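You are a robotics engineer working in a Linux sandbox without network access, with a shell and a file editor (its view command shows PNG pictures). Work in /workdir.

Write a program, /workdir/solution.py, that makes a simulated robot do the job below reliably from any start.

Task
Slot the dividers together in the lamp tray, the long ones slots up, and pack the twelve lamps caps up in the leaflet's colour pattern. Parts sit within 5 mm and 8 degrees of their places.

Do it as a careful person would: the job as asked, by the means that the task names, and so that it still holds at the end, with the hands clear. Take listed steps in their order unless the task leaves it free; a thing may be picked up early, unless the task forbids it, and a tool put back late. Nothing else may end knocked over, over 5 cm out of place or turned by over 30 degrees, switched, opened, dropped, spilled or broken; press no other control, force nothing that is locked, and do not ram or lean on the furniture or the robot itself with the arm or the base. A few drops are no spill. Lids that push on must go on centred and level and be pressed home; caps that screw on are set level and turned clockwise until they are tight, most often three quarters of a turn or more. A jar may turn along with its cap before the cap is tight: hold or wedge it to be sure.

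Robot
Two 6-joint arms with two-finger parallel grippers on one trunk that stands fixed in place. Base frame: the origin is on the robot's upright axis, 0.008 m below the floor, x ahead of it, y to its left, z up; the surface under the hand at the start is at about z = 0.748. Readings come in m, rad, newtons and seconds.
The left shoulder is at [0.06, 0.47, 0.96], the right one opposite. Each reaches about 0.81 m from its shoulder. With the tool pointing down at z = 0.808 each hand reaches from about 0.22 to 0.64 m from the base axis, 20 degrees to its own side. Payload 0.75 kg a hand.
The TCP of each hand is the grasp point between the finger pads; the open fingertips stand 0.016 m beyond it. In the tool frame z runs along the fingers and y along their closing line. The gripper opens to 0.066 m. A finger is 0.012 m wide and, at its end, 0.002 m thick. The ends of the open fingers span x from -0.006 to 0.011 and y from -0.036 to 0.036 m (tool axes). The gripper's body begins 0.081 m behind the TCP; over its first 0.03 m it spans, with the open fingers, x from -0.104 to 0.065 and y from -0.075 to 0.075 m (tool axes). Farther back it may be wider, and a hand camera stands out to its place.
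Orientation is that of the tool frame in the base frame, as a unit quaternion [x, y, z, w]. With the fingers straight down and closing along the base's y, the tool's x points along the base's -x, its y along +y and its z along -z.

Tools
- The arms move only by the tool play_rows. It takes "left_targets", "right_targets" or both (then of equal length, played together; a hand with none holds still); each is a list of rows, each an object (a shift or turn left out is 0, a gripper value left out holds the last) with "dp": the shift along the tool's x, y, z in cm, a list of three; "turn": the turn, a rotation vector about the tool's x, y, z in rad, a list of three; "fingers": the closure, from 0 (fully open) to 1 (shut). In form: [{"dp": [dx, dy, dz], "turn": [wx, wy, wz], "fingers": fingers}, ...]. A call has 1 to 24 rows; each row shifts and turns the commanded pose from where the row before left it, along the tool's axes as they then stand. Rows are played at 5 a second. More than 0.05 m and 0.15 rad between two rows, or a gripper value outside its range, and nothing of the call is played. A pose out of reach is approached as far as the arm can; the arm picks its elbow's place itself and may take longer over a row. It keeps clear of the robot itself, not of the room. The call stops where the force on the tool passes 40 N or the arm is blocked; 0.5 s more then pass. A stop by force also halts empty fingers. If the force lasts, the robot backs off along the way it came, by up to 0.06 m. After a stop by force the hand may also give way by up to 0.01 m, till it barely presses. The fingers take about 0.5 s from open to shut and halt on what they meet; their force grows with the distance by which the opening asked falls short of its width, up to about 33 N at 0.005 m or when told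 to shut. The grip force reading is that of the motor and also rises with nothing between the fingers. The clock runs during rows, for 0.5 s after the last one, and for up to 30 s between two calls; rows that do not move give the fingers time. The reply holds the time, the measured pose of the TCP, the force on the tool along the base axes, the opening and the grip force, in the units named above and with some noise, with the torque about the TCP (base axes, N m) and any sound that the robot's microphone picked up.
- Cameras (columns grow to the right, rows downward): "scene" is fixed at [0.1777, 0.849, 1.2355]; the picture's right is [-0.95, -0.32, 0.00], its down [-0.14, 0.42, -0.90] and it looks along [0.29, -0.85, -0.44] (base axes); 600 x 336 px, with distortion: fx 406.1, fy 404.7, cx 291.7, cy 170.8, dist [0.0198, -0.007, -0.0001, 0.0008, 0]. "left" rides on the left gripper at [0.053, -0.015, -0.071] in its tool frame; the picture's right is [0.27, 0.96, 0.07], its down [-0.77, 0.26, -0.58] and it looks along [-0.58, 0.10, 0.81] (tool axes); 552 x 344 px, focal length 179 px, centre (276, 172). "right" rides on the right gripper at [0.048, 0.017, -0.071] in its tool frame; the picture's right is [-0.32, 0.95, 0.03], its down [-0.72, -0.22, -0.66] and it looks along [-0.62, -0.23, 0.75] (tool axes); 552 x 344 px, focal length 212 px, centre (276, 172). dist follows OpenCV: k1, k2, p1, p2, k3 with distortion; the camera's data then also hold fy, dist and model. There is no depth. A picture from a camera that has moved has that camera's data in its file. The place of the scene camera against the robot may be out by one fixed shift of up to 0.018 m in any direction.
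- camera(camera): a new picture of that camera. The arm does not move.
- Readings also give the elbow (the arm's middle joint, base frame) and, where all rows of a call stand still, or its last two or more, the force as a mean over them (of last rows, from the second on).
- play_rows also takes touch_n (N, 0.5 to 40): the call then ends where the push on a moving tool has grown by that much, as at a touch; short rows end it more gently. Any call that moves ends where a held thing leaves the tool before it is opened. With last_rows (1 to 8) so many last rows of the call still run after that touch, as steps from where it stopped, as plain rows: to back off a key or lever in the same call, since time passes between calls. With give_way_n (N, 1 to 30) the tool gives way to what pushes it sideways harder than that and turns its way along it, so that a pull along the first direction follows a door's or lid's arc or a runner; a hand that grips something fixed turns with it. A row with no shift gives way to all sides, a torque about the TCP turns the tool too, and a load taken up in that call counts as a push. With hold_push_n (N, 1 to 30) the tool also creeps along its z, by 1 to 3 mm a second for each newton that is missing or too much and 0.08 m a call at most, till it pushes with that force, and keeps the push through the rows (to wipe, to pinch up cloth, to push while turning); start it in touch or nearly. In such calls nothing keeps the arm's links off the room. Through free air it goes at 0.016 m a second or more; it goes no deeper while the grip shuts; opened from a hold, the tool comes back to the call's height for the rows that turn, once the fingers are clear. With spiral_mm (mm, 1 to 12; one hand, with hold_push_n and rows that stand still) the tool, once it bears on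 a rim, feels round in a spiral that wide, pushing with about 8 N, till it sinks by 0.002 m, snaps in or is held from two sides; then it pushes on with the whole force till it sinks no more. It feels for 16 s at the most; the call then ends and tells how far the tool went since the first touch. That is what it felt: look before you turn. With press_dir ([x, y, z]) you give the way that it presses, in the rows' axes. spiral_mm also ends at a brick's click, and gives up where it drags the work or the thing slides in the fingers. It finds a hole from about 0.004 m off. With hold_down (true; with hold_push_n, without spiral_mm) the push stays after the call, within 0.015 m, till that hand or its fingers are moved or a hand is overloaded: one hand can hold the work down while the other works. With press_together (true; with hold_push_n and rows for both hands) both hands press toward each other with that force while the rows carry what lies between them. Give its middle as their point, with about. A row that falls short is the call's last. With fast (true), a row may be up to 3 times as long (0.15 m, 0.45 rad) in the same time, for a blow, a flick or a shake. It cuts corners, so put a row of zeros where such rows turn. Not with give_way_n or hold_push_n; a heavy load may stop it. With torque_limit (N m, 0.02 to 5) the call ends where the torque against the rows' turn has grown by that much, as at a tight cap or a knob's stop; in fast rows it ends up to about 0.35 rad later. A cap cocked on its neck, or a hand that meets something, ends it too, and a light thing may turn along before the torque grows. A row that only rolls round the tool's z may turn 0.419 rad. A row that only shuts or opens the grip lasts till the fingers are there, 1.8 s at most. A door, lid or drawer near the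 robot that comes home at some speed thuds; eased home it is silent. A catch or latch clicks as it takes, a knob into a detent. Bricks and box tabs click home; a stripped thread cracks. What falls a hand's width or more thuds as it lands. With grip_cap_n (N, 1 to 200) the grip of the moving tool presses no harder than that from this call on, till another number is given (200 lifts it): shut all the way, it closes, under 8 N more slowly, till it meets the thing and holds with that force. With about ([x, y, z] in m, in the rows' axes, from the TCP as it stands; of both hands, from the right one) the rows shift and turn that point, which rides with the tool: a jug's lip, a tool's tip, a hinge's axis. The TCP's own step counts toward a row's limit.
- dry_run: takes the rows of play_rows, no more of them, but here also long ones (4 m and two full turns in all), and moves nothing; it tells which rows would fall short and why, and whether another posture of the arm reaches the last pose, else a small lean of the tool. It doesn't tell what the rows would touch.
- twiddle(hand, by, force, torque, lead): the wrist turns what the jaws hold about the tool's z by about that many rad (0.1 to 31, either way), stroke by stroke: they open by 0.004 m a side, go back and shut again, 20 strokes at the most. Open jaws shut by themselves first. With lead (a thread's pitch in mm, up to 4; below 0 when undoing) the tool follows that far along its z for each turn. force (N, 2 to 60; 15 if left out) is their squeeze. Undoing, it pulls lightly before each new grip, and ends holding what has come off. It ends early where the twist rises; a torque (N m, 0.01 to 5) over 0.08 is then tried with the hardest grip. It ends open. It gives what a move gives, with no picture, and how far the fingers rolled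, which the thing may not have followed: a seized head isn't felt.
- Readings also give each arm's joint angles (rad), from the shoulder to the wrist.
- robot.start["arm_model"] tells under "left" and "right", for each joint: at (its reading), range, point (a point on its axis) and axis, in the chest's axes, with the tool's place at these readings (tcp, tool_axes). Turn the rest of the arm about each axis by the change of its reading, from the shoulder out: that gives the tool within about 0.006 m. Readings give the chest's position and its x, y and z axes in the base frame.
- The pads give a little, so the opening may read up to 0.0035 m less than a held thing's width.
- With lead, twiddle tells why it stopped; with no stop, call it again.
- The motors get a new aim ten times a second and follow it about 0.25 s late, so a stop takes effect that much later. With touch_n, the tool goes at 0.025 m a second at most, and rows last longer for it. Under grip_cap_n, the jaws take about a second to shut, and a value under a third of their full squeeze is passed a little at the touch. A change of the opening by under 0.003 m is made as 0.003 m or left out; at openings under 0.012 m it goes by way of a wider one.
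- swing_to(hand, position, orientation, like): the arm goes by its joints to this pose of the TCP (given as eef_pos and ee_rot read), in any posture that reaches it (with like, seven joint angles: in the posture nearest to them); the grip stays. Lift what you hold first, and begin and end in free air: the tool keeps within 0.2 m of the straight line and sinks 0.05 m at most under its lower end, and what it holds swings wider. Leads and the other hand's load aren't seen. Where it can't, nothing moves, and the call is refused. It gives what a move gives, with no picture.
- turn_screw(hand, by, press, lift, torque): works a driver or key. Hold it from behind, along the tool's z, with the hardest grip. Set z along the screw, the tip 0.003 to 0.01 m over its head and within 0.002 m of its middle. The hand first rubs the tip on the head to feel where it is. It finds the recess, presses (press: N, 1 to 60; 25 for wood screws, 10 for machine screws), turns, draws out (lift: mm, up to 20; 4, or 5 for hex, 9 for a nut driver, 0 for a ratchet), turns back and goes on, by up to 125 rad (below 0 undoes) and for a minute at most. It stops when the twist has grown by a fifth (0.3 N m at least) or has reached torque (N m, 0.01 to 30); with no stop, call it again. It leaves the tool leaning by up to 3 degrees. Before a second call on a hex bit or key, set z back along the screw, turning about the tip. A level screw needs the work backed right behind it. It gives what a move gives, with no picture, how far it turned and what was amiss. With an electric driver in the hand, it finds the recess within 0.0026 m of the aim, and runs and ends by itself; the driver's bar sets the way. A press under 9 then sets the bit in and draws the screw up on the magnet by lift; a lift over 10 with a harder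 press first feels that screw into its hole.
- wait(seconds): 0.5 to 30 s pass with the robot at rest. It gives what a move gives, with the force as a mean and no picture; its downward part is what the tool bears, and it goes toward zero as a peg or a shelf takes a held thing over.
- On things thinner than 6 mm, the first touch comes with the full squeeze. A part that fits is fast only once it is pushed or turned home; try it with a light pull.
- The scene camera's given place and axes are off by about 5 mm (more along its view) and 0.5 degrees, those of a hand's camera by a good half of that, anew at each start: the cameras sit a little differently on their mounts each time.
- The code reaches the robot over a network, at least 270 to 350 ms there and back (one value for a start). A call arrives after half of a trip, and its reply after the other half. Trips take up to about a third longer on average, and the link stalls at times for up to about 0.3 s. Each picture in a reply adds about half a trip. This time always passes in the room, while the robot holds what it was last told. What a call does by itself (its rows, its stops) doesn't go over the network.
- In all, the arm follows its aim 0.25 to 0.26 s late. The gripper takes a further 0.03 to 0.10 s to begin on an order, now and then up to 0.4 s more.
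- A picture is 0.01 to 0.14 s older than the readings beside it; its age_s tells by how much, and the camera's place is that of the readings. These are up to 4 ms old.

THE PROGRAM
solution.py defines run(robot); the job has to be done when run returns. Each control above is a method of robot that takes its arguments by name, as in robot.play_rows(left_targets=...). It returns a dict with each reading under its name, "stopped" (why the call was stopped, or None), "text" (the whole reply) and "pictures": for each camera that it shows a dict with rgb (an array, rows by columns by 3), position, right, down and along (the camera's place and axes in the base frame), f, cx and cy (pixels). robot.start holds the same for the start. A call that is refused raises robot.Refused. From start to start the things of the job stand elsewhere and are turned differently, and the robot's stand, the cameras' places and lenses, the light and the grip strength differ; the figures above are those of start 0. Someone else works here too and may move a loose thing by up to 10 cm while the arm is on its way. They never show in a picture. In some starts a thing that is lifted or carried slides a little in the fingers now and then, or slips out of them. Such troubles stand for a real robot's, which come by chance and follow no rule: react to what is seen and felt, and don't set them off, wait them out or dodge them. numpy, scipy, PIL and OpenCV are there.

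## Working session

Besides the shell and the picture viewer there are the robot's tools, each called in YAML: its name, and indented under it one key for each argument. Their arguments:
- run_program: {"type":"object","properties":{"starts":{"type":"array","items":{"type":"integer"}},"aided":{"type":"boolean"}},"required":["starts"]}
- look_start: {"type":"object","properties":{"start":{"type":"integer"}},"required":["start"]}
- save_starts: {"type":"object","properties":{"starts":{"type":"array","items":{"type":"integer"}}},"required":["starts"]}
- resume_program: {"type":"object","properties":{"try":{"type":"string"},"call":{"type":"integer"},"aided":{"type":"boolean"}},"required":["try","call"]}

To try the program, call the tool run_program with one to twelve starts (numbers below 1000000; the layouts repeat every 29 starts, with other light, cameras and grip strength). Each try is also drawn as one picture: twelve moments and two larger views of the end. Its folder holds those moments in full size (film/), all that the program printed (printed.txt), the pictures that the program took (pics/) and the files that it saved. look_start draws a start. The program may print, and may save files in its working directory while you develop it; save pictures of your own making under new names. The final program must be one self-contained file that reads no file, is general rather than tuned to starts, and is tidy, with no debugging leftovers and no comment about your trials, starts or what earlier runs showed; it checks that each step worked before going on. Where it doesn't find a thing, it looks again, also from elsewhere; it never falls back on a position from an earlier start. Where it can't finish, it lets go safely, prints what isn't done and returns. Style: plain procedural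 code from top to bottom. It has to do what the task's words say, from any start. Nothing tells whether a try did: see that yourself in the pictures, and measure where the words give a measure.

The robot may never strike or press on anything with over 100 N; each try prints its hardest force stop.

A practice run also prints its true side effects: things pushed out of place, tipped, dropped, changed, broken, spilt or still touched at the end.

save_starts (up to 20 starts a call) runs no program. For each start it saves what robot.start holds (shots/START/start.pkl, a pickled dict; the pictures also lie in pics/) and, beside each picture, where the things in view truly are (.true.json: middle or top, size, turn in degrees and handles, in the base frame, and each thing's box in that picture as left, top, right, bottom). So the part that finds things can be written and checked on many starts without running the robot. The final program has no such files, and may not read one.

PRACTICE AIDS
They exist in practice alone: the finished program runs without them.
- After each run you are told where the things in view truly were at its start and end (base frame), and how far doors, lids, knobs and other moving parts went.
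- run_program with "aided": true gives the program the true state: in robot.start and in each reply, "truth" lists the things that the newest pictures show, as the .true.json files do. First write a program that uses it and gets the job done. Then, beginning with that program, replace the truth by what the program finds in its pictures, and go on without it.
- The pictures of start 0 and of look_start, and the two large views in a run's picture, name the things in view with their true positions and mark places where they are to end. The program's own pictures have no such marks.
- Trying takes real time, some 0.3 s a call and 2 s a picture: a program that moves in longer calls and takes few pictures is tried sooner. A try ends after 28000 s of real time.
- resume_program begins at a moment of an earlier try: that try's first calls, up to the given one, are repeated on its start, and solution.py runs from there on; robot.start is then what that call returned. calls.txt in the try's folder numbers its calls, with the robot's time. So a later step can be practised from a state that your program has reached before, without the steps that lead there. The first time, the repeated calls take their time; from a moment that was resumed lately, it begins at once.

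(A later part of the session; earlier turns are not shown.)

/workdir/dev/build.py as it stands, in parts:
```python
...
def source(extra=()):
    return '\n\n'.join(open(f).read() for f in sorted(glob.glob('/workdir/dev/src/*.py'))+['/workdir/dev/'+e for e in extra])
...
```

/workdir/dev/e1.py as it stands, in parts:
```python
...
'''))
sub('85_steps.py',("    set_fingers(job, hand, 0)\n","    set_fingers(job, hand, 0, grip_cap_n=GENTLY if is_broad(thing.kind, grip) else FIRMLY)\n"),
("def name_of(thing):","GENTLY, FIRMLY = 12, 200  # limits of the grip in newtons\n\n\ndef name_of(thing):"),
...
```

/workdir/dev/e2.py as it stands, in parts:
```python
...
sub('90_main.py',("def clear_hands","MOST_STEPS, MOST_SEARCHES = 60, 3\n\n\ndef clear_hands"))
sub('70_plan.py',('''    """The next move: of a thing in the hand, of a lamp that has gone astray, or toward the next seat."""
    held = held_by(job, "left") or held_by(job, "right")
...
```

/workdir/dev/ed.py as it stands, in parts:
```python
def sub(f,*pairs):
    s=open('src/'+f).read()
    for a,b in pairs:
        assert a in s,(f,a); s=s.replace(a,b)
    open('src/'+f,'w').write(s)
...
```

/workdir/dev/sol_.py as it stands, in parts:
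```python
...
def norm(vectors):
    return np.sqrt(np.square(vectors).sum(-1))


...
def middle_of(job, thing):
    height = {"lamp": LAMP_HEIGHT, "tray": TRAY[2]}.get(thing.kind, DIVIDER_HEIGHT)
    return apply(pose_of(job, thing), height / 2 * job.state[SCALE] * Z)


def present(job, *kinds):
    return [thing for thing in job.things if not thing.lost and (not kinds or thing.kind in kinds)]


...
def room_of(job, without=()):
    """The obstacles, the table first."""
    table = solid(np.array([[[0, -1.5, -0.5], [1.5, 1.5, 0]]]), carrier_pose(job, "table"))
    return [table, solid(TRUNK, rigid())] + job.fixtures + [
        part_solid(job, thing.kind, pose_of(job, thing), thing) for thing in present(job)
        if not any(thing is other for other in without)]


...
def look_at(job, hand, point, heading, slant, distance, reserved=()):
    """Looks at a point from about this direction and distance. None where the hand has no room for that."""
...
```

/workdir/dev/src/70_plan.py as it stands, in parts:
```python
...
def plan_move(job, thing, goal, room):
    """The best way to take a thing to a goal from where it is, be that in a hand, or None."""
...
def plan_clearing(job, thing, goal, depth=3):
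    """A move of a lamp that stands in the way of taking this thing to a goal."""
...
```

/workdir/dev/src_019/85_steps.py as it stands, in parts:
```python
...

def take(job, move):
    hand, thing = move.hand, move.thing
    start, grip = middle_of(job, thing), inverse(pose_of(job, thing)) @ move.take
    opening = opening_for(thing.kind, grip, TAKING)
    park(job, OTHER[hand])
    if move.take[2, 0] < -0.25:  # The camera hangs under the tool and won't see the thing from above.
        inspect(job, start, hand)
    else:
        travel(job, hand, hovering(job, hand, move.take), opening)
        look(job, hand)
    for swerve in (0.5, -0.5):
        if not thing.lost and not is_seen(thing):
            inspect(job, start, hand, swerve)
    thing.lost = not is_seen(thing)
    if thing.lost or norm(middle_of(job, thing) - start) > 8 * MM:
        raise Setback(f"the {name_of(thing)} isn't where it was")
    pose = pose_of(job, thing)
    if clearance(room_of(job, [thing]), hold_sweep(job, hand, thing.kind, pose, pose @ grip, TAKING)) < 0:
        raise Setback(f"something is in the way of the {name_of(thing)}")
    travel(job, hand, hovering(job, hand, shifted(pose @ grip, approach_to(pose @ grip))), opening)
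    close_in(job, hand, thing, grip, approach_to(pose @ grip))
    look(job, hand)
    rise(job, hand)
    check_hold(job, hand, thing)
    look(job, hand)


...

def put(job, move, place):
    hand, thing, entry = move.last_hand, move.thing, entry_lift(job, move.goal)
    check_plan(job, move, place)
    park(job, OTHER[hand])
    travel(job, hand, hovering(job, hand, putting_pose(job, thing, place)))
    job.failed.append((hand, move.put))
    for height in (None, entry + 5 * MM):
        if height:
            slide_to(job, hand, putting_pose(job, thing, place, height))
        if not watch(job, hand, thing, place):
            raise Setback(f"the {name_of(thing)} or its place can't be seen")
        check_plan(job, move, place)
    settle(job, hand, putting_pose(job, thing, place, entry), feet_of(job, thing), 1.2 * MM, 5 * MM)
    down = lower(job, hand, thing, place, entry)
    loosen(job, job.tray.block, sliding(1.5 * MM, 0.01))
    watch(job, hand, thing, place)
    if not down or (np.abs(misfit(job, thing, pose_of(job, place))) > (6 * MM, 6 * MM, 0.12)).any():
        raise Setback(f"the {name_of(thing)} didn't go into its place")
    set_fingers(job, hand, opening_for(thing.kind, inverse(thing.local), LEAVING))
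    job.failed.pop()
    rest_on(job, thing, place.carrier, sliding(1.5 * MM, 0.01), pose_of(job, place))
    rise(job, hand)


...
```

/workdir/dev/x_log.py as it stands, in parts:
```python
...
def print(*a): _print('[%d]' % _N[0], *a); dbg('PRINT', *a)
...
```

```bash
cd /workdir/dev; sed -n '60,$p' src/40_track.py
```

```text
def values_at(image, pixels, outside=0):
    grid = np.float32(pixels).reshape(len(pixels), -1, 2)
    smooth = cv2.INTER_NEAREST if image.dtype == np.uint8 else cv2.INTER_CUBIC
    values = cv2.remap(image, grid, None, smooth, borderValue=outside)
    return values.reshape(pixels.shape[:-1] + image.shape[2:])


def in_picture(view, pixels, depths):
    return (depths > 0.02) & (pixels > 4).all(-1) & (pixels < view.size - 5).all(-1)


def edge_marks(view, edges, pose, scale):
    """Marks some pixels apart along the edges in the picture: point, pixel, normal, kind."""
    points = apply(pose, edges[:, :3] * scale)
    pixels, depths = project(view, points)
    along = 10 * (project(view, points + 0.1 * edges[:, 3:6] @ pose[:3, :3].T)[0] - pixels)
    toward = project(view, points + MM * unit(edges[:, 6:9]) @ pose[:3, :3].T)[0] - pixels
    normals = unit(along[:, ::-1] * [1, -1])
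    normals *= np.where((normals * toward).sum(1) < 0, -1, 1)[:, None]
    shown = in_picture(view, pixels, depths)
    spaced = np.diff(np.floor(np.cumsum(norm(along) * shown) / 3), prepend=0) > 0
    return np.c_[points, pixels, normals, edges[:, 9]][shown & spaced]


def unhidden(job, view, points, owner=None):
    """Which points show in the view: not behind the fingers, the other arm, the leaflet or a thing."""
    pixels, depths = project(view, points)
    shown = in_picture(view, pixels, depths)
    if not shown.any():
        return shown
    shown &= values_at(view.fingers, pixels, 1) == 0
    eye, scale = view.pose[:3, 3], job.state[SCALE]
    for screen in view.screens:
        shown &= ~behind_boxes(screen.boxes, apply(screen.back, eye), apply(screen.back, points), 3 * MM)
    carriers = {carrier: carrier_pose(job, carrier) for carrier in {thing.carrier for thing in present(job)}}
    for thing in present(job):
        back = inverse(carriers[thing.carrier] @ thing.local)
        shown &= ~hidden_by(thing.kind, apply(back, eye) / scale, apply(back, points) / scale, thing is owner)
    return shown


def thing_marks(job, view, thing):
    pose, scale = pose_of(job, thing), job.state[SCALE]
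    eye = apply(inverse(pose), view.pose[:3, 3]) / scale
    edges = lamp_edges(thing.colour, eye) if thing.kind == "lamp" else card_edges(thing.kind, eye, pose[2, :3])
    marks = edge_marks(view, edges[norm(edges[:, :3] - eye) > 0.05], pose, scale)
    if len(marks) and thing.carrier in HANDS:  # A bright edge doesn't show against other cardboard.
        inside, outside = (values_at(view.grey, marks[:, 3:5] + side * marks[:, 5:7]) for side in (1.5, -1.5))
        marks = marks[(marks[:, 7] != BRIGHT) | (outside < np.maximum(0.93 * inside, view.card))]
    return marks[unhidden(job, view, marks[:, :3], thing)]


def finger_marks(job, view):
    edges = finger_edges(view.opening, mount_pose(job, view.hand)[:3, 3])
    return edge_marks(view, edges, tool_pose(job, view.hand), 1.0)


def edge_peaks(view, marks, reach, masked=True):
    """Along each mark's normal, at half-pixel steps: where an edge of its kind peaks, and how clearly."""
    steps = np.arange(-reach - 1, reach + 1.1, 0.5)
    normals, kinds = marks[:, None, 5:7], marks[:, 7].astype(int)
    pixels = marks[:, None, 3:5] + steps[:, None] * normals
    tangents = normals[..., ::-1] * [1, -1]
    profiles = sum(values_at(view.channels, pixels + k * tangents) for k in (-1, 0, 1)) / 3
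    level = np.where(kinds[:, None] > 0, 0.1 * values_at(view.grey, pixels) + 3, 0.17 * profiles[..., 0] + 1.7)
    profiles = profiles[np.arange(len(marks)), :, np.maximum(kinds, 0)]
    slopes = profiles[:, 2:] - profiles[:, :-2]
    slopes[kinds == EITHER] = np.abs(slopes[kinds == EITHER])
    before, here, after = slopes[:, :-2], slopes[:, 1:-1], slopes[:, 2:]
    usable = (pixels[:, 2:-2] > 3).all(-1) & (pixels[:, 2:-2] < view.size - 4).all(-1)
    if masked:
        usable &= values_at(view.fingers, pixels[:, 2:-2], 1) == 0
    clearness = np.clip(here / np.maximum(level[:, 2:-2], 1) - 0.3, 0, 1) * (usable & (here > before) & (here >= after))
    fine = 0.25 * np.clip((before - after) / np.minimum(before - 2 * here + after, -1e-6), -1, 1)
    return steps[2:-2] + fine, clearness


def nearest_edges(view, marks, reach, masked=True):
    offsets, clearness = edge_peaks(view, marks, reach, masked)
    best = np.arange(len(marks)), np.argmax(clearness * np.exp(-np.square(offsets / reach)), axis=1)
    return offsets[best], clearness[best]


def mark_trust(marks):
    return np.where(marks[:, 7] == EITHER, 0.3, 1.0)


def support_of(view, marks, least=0.1):
    """The share of the marks that lie on an edge of their kind."""
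    if len(marks) == 0:
        return 0.0
    offsets, clearness = nearest_edges(view, marks, 2)
    tolerance = np.maximum(0.6 * MM * view.focal / norm(marks[:, :3] - view.pose[:3, 3]), 1)
    return np.average((np.abs(offsets) < tolerance) & (clearness > least), weights=mark_trust(marks))


def mark_slopes(view, marks):
    """By how many pixels each mark moves along its normal for a small motion about the world's origin."""
    local = (marks[:, :3] - view.pose[:3, 3]) @ view.pose[:3, :3]
    normals = marks[:, 5:7]
    slopes = view.focal / local[:, 2:] * np.c_[normals, -(normals * local[:, :2]).sum(1) / local[:, 2]]
    slopes = slopes @ view.pose[:3, :3].T
    return np.c_[slopes, np.cross(marks[:, :3], slopes)]


def state_slopes(job, view, thing, marks):
    """By how many pixels each mark of a thing (None: the fingers) moves with each value of the state."""
    blocks = BLOCKS[view.hand]
    motion = np.zeros((6, len(job.state)))
    if thing is not None:
        motion = thing_motion(job, thing) - carrier_motion(job, view.hand)
    motion[:, blocks["mount"]] -= adjoint(tool_pose(job, view.hand))
    moving = mark_slopes(view, marks)
    slopes = moving @ motion
    if thing is not None:
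        slopes[:, SCALE] = (moving[:, :3] * (marks[:, :3] - pose_of(job, thing)[:3, 3])).sum(1) / job.state[SCALE]
    slopes[:, blocks["bloom"]] = -1.0 * np.c_[marks[:, 7] == BRIGHT, marks[:, 7] > 0]
    return slopes


def best_draw(job, view, marks, slopes, masked=True):
    """Searches, coarse to fine, for the unit-normal draw whose motion lays the most marks on edges."""
    width = np.percentile(norm(slopes), 80)
    reach = int(np.clip(3.5 * width, 4, 60))
    clearness = edge_peaks(view, marks, reach, masked)[1] * mark_trust(marks)[:, None]
    count, rows = slopes.shape[1], np.arange(len(marks))[:, None]
    draws = np.vstack([np.zeros(count), 1.2 * job.random.normal(size=(300 * count, count))])
    blur = np.clip(width / 3, 0.9, 6)
    while True:
        lags = np.arange(-int(5 * blur), int(5 * blur) + 1) / 2
        gain = np.exp(ndimage.grey_dilation(np.log(clearness + 1e-4), structure=-0.5 * (lags[None] / blur) ** 2))
        gain[:, [0, -1]] = 0
        columns = np.clip(np.round(2 * (slopes @ draws.T + reach)).astype(int), 0, 4 * reach)
        best = draws[np.argsort(0.7 * np.square(draws).sum(1) - gain[rows, columns].sum(0))[:20]]
        if blur < 1:
            return best[0]
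        scatter = np.linalg.cholesky(np.linalg.inv(4 * np.eye(count) + 3 * slopes.T @ slopes / len(marks) / blur ** 2))
        draws = np.vstack([best, np.repeat(best, 6 * count, axis=0)])
        draws[20:] += job.random.normal(size=draws[20:].shape) @ scatter.T
        blur *= 0.72


def robust_fit(slopes, offsets, weights, tolerance, pull):
    """Least squares with a unit prior centred on pull, in which stray marks count for little."""
    draw = np.zeros(slopes.shape[1])
    for _ in range(4):
        trusted = weights / (1 + np.square((offsets - slopes @ draw) / tolerance))
        information = np.eye(len(draw)) + slopes.T @ (slopes * trusted[:, None])
        draw = np.linalg.solve(information, slopes.T @ (trusted * offsets) + pull)
    return draw, information


def end_support(job, view, divider):
    """How well the picture bears out that a divider's top edge runs up to its ends and no farther."""
    pose, scale, least = pose_of(job, divider), job.state[SCALE], 1.0
    for end, (near, far) in product((-1, 1), ((-3, -18), (4, 18), (18, 36))):
        tip = np.array([end * HALF_LENGTH[divider.kind], 0, DIVIDER_HEIGHT])
        edges = [crease(corner + end * near * MM * X, corner + end * far * MM * X, unit(tip - corner), 0 * Z)[:, :10]
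                 for corner in (tip - HALF_CARD * Y, tip + HALF_CARD * Y)]
        marks = edge_marks(view, np.vstack(edges), pose, scale)
        marks = marks[unhidden(job, view, marks[:, :3], divider)]
        if len(marks) >= 3:
            least = min(least, 1 - support_of(view, marks, 0.95) if near > 0 else support_of(view, marks, 0.6))
    return least


def rate(job, view, thing):
    """Notes how much of a thing should show in the view, and how well the picture bears that out."""
    marks = thing_marks(job, view, thing)
    thing.support, thing.shown = support_of(view, marks), mark_trust(marks).sum()
    rims = marks[marks[:, 7] > 0]
    if len(rims):
        tint = values_at(view.colours, rims[:, 3:5] + 3 * rims[:, 5:7])[:, COLOURS.index(thing.colour)]
        thing.support *= min(1, 0.3 + 2 * tint.mean())
    elif thing.kind == "lamp":
        thing.shown = min(thing.shown, PLAIN - 1)
    elif thing.kind in HALF_LENGTH and thing.carrier == "table" and len(marks):
        thing.support = min(thing.support, 0.3 + end_support(job, view, thing))
    bright = marks[marks[:, 7] == BRIGHT]
    if len(bright) and thing.carrier == "table":
        lit = values_at(view.grey, bright[:, 3:5] + bright[:, 5:7]) > view.card
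        thing.support *= min(1, 0.45 + 1.5 * lit.mean())


def is_seen(thing):
    """Whether the last view showed the thing plainly where it is thought to be."""
    return not thing.lost and thing.shown >= PLAIN and thing.support >= SUPPORTED


def pull_in(job, view, things):
    """While the camera's pose is uncertain by pixels, searches widely for it. None stands for the fingers."""
    groups = [(thing, finger_marks(job, view) if thing is None else thing_marks(job, view, thing)) for thing in things]
    groups = [(thing, marks) for thing, marks in groups if len(marks)]
    total = sum(len(marks) for _, marks in groups)
    change = np.zeros(len(job.state))
    if total >= 30:
        root = np.linalg.cholesky(job.doubt)
        stride = 1 + total // 400
        marks = np.vstack([marks for _, marks in groups])[::stride]
        slopes = np.vstack([state_slopes(job, view, *group) for group in groups])[::stride] @ root
        sizes, ways = np.linalg.eigh(slopes.T @ slopes / len(marks) + np.eye(len(root)))
        ways = ways.T[sizes > 1.36][-7:]
        if len(ways):
            change = root @ ways.T @ best_draw(job, view, marks, slopes @ ways.T, things[0] is not None)
            correct(job, change)
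            place_view(job, view)
    return change


def absorb(job, view, things, change):
    """The filter's update with these things' edges. Change: what the search has moved the state by."""
    root = np.linalg.cholesky(job.doubt)
    moved = np.linalg.solve(root, change)
    information = np.eye(len(root))
    bloom = BLOCKS[view.hand]["bloom"]
    for reach in (4, 2.5, 1.5):
        rows = []
        for thing in things:
            marks = finger_marks(job, view) if thing is None else thing_marks(job, view, thing)
            if len(marks):
                slopes = state_slopes(job, view, thing, marks)
                offsets, clearness = nearest_edges(view, marks, reach, thing is not None)
                weights = clearness * mark_trust(marks) * (0.1 if thing is None else 1.0)
                rows.append(np.c_[offsets - slopes[:, bloom] @ job.state[bloom], weights, slopes @ root])
        if rows:
            rows = np.vstack(rows)
            draw, information = robust_fit(rows[:, 2:], rows[:, 0], rows[:, 1], reach / 3, -moved)
            moved += draw
            correct(job, root @ draw)
            place_view(job, view)
    half = np.linalg.solve(np.linalg.cholesky(information), root.T)
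    job.doubt = half.T @ half


def fit(job, view, things):
    absorb(job, view, things, pull_in(job, view, things))


def trial(job, view, thing, pose, carrier, spread, sighted=False):
    """Fits a thing afresh from a pose. Gives the support and the resulting state, and leaves the state as it was.

    Sighted: the pose comes from this view, so it tells where the thing is in the picture and not on the table.
    """
    before = snapshot(job)
    rest_on(job, thing, carrier, spread, pose)
    if sighted:
        thing.sightings = 0
        loosen(job, thing.block, np.vstack([0.1 * pose[:2, :3].T, np.zeros((3, 2))]))
        middle = middle_of(job, thing)
        pixel, depth = project(view, middle)
        slopes = state_slopes(job, view, thing, np.c_[[np.r_[middle, pixel]] * 2, np.eye(2), [EITHER] * 2])
        gain = job.doubt @ slopes.T
        job.doubt -= gain @ np.linalg.solve(slopes @ gain + np.eye(2) * (7 * MM * view.focal / depth) ** 2, gain.T)
    fit(job, view, [thing] + [other for other in present(job) if thing is job.tray and other.carrier == "tray"])
    rate(job, view, thing)
    result = thing.support * (thing.shown >= PLAIN), snapshot(job)
    restore(job, before)
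    place_view(job, view)
    return result


def adopt(job, view, trials, least):
    """Takes over the best of these trials if it has this much support."""
    best = 0, None
    for result in trials:
        best = max(best, result, key=lambda entry: entry[0])
        if best[0] > 0.88:
            break
    if best[0] >= least:
        restore(job, best[1])
        place_view(job, view)
    return best[0] >= least


def is_edge_on(job, view, thing):
    """Whether this is a held divider that shows too little of its face to tell how it has slid."""
    return (thing.carrier in HANDS and thing.kind != "lamp"
            and abs(unit(middle_of(job, thing) - view.pose[:3, 3]) @ pose_of(job, thing)[:3, 1]) < 0.35)


def follow_up(job, view, thing):
    """Seeks a thing that fits badly close to where it was."""
    if thing.carrier in HANDS:
        spreads = [slipping(thing, 3 * MM, 0.06), slipping(thing, 7 * MM, 0.25)]
    elif thing is job.tray:
        spreads = [sliding(3 * MM, 0.03), sliding(12 * MM, 0.1)]
    else:
        spreads = [sliding(4 * MM, 0.04, MM, 0.02), sliding(9 * MM, 0.1, 5 * MM, 0.1)]
    pose = pose_of(job, thing)
    adopt(job, view, (trial(job, view, thing, pose, thing.carrier, spread) for spread in spreads),
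          max(SUPPORTED + 0.05, thing.support + 0.15))


def sight_doubt(job, view):
    """By how many pixels the uncertain pose of the camera moves the things that it should show."""
    doubts = []
    for thing in present(job):
        marks = thing_marks(job, view, thing)
        if len(marks) and thing.carrier not in HANDS:
            slopes = state_slopes(job, view, thing, marks)
            doubts.append(np.sqrt((slopes @ job.doubt * slopes).sum(1).mean()))
    return min(doubts, default=0.0)


def track(job, view):
    """Brings the state up to date with a view, follows things that were nudged and notes those that are gone.

    False where the view couldn't be matched to what is known.
    """
    for hand in HANDS:
        forget(job, BLOCKS[hand]["shake"], np.diag(ARM_DOUBT[18:24]))
        loosen(job, BLOCKS[hand]["joints"], 1e-4 * np.eye(6))
    for thing in present(job):
        slips = thing.carrier in HANDS and not is_edge_on(job, view, thing)
        loosen(job, thing.block, slipping(thing, MM, 0.015) if slips else sliding(0.2 * MM, 0.002))
    place_view(job, view)
    if not view.squeezing and view.opening > 2 * MM:
        fit(job, view, [None])
    before, unsure = snapshot(job), job.pattern is None and sight_doubt(job, view) > 1.5
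    absorb(job, view, present(job), pull_in(job, view, [thing for thing in present(job) if thing.carrier not in HANDS]))
    for thing in present(job):
        rate(job, view, thing)
    if unsure and sum(thing.shown * (thing.support - 0.55) for thing in present(job)) < 8:
        restore(job, before)
        place_view(job, view)
        return False
    for thing in present(job):
        if thing.carrier == "tray":
            rate(job, view, thing)
            if job.tray.misses:
                continue
        enough = 0.4 if is_edge_on(job, view, thing) else 0.72
        if thing.shown >= PLAIN and thing.support < enough and thing.seat is None:
            follow_up(job, view, thing)
        if is_seen(thing):
            thing.sightings, thing.misses = thing.sightings + 1, 0
        elif thing.shown >= (4 if thing is job.tray else 1.5) * PLAIN and thing.support < 0.4:
            thing.misses += 1 if thing.support > 0.2 or thing.carrier == "tray" else 2
            thing.lost = thing.misses >= 2 and thing.carrier not in HANDS and thing.seat is None
    return True
```

```bash
cd /workdir/dev; cat > lint.py <<'E'
import ast,re,build,builtins,symtable
s=build.source(); t=ast.parse(s)
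for i,l in enumerate(s.split('\n')):
    if len(l)>120 or l!=l.rstrip(): print(i+1,len(l),l)
loads=[n.id for n in ast.walk(t) if isinstance(n,ast.Name) and isinstance(n.ctx,ast.Load)]
top=[]
for n in t.body:
    if isinstance(n,(ast.FunctionDef,ast.ClassDef)): top.append(n.name)
    elif isinstance(n,(ast.Import,ast.ImportFrom)): top+=[a.asname or a.name for a in n.names]
    else: top+=[m.id for g in getattr(n,'targets',[]) for m in ast.walk(g) if isinstance(m,ast.Name) and isinstance(m.ctx,ast.Store)]
print('unused',[n for n in top if n not in loads],'twice',{n for n in top if top.count(n)>1})
for f in t.body:
    if isinstance(f,ast.FunctionDef):
        st={n.id for n in ast.walk(f) if isinstance(n,ast.Name) and isinstance(n.ctx,ast.Store)}|{a.arg for a in ast.walk(f) if isinstance(a,ast.arg)}|{g.name for g in ast.walk(f) if isinstance(g,ast.FunctionDef) and g is not f}
        ld={n.id for n in ast.walk(f) if isinstance(n,ast.Name) and isinstance(n.ctx,ast.Load)}
        u=st-ld-{'_'}; un=ld-st-set(top)-set(dir(builtins)); sh=st&set(top)
        if u or un or sh: print(f.name,'unused',u,'undefined',un,'shadow',sh)
print(len(s.split('\n')),'lines')
E
python3 lint.py
```

```text
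1299 121             taken = any(norm(middle_of(job, other) - middle_of(job, thing)) < 0.02 for other in present(job, thing.kind))
1675 121             move = (shut and plan_move(job, lamp, cell.pose, room_of(job, [lamp])) or plan_clearing(job, lamp, cell.pose)
1956 121         if (unseen or thing.kind != "lamp" and tries == 0) and look_at(job, helper, point, heading, 0.9, 0.38, reserved):
unused ['run'] twice set()
new_move unused set() undefined set() shadow {'put', 'take'}
plan_carry unused set() undefined set() shadow {'put', 'take'}
plan_swap unused set() undefined set() shadow {'put', 'take'}
plan_move unused set() undefined set() shadow {'put'}
run unused set() undefined {'setback'} shadow set()
2142 lines
```

```bash
cd /workdir/dev; cat > /tmp/e.py <<'E'
import sys; sys.path.insert(0,'/workdir/dev')
from ed import *
sub('60_find.py',('''            taken = any(norm(middle_of(job, other) - middle_of(job, thing)) < 0.02 for other in present(job, thing.kind))
''','''            middle = middle_of(job, thing)
            taken = any(norm(middle_of(job, other) - middle) < 0.02 for other in present(job, thing.kind))
'''))
sub('70_plan.py',('''            move = (shut and plan_move(job, lamp, cell.pose, room_of(job, [lamp])) or plan_clearing(job, lamp, cell.pose)
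''','''            move = (shut and plan_move(job, lamp, cell.pose, room_of(job, [lamp]))
                    or plan_clearing(job, lamp, cell.pose)
'''))
sub('85_steps.py',('''        if (unseen or thing.kind != "lamp" and tries == 0) and look_at(job, helper, point, heading, 0.9, 0.38, reserved):
''','''        needed = unseen or (thing.kind != "lamp" and tries == 0)
        if needed and look_at(job, helper, point, heading, 0.9, 0.38, reserved):
'''),('def take(job, move):','def pick_up(job, move):'),('        take(job, move)','        pick_up(job, move)'),
('def put(job, move, place):','def put_in_place(job, move, place):'),('    put(job, move, place)','    put_in_place(job, move, place)'))
E
python3 /tmp/e.py; python3 lint.py; python3 build.py x_log.py; cp -r src src_021
```

```text
unused ['run'] twice set()
run unused set() undefined {'setback'} shadow set()
2145 lines
```

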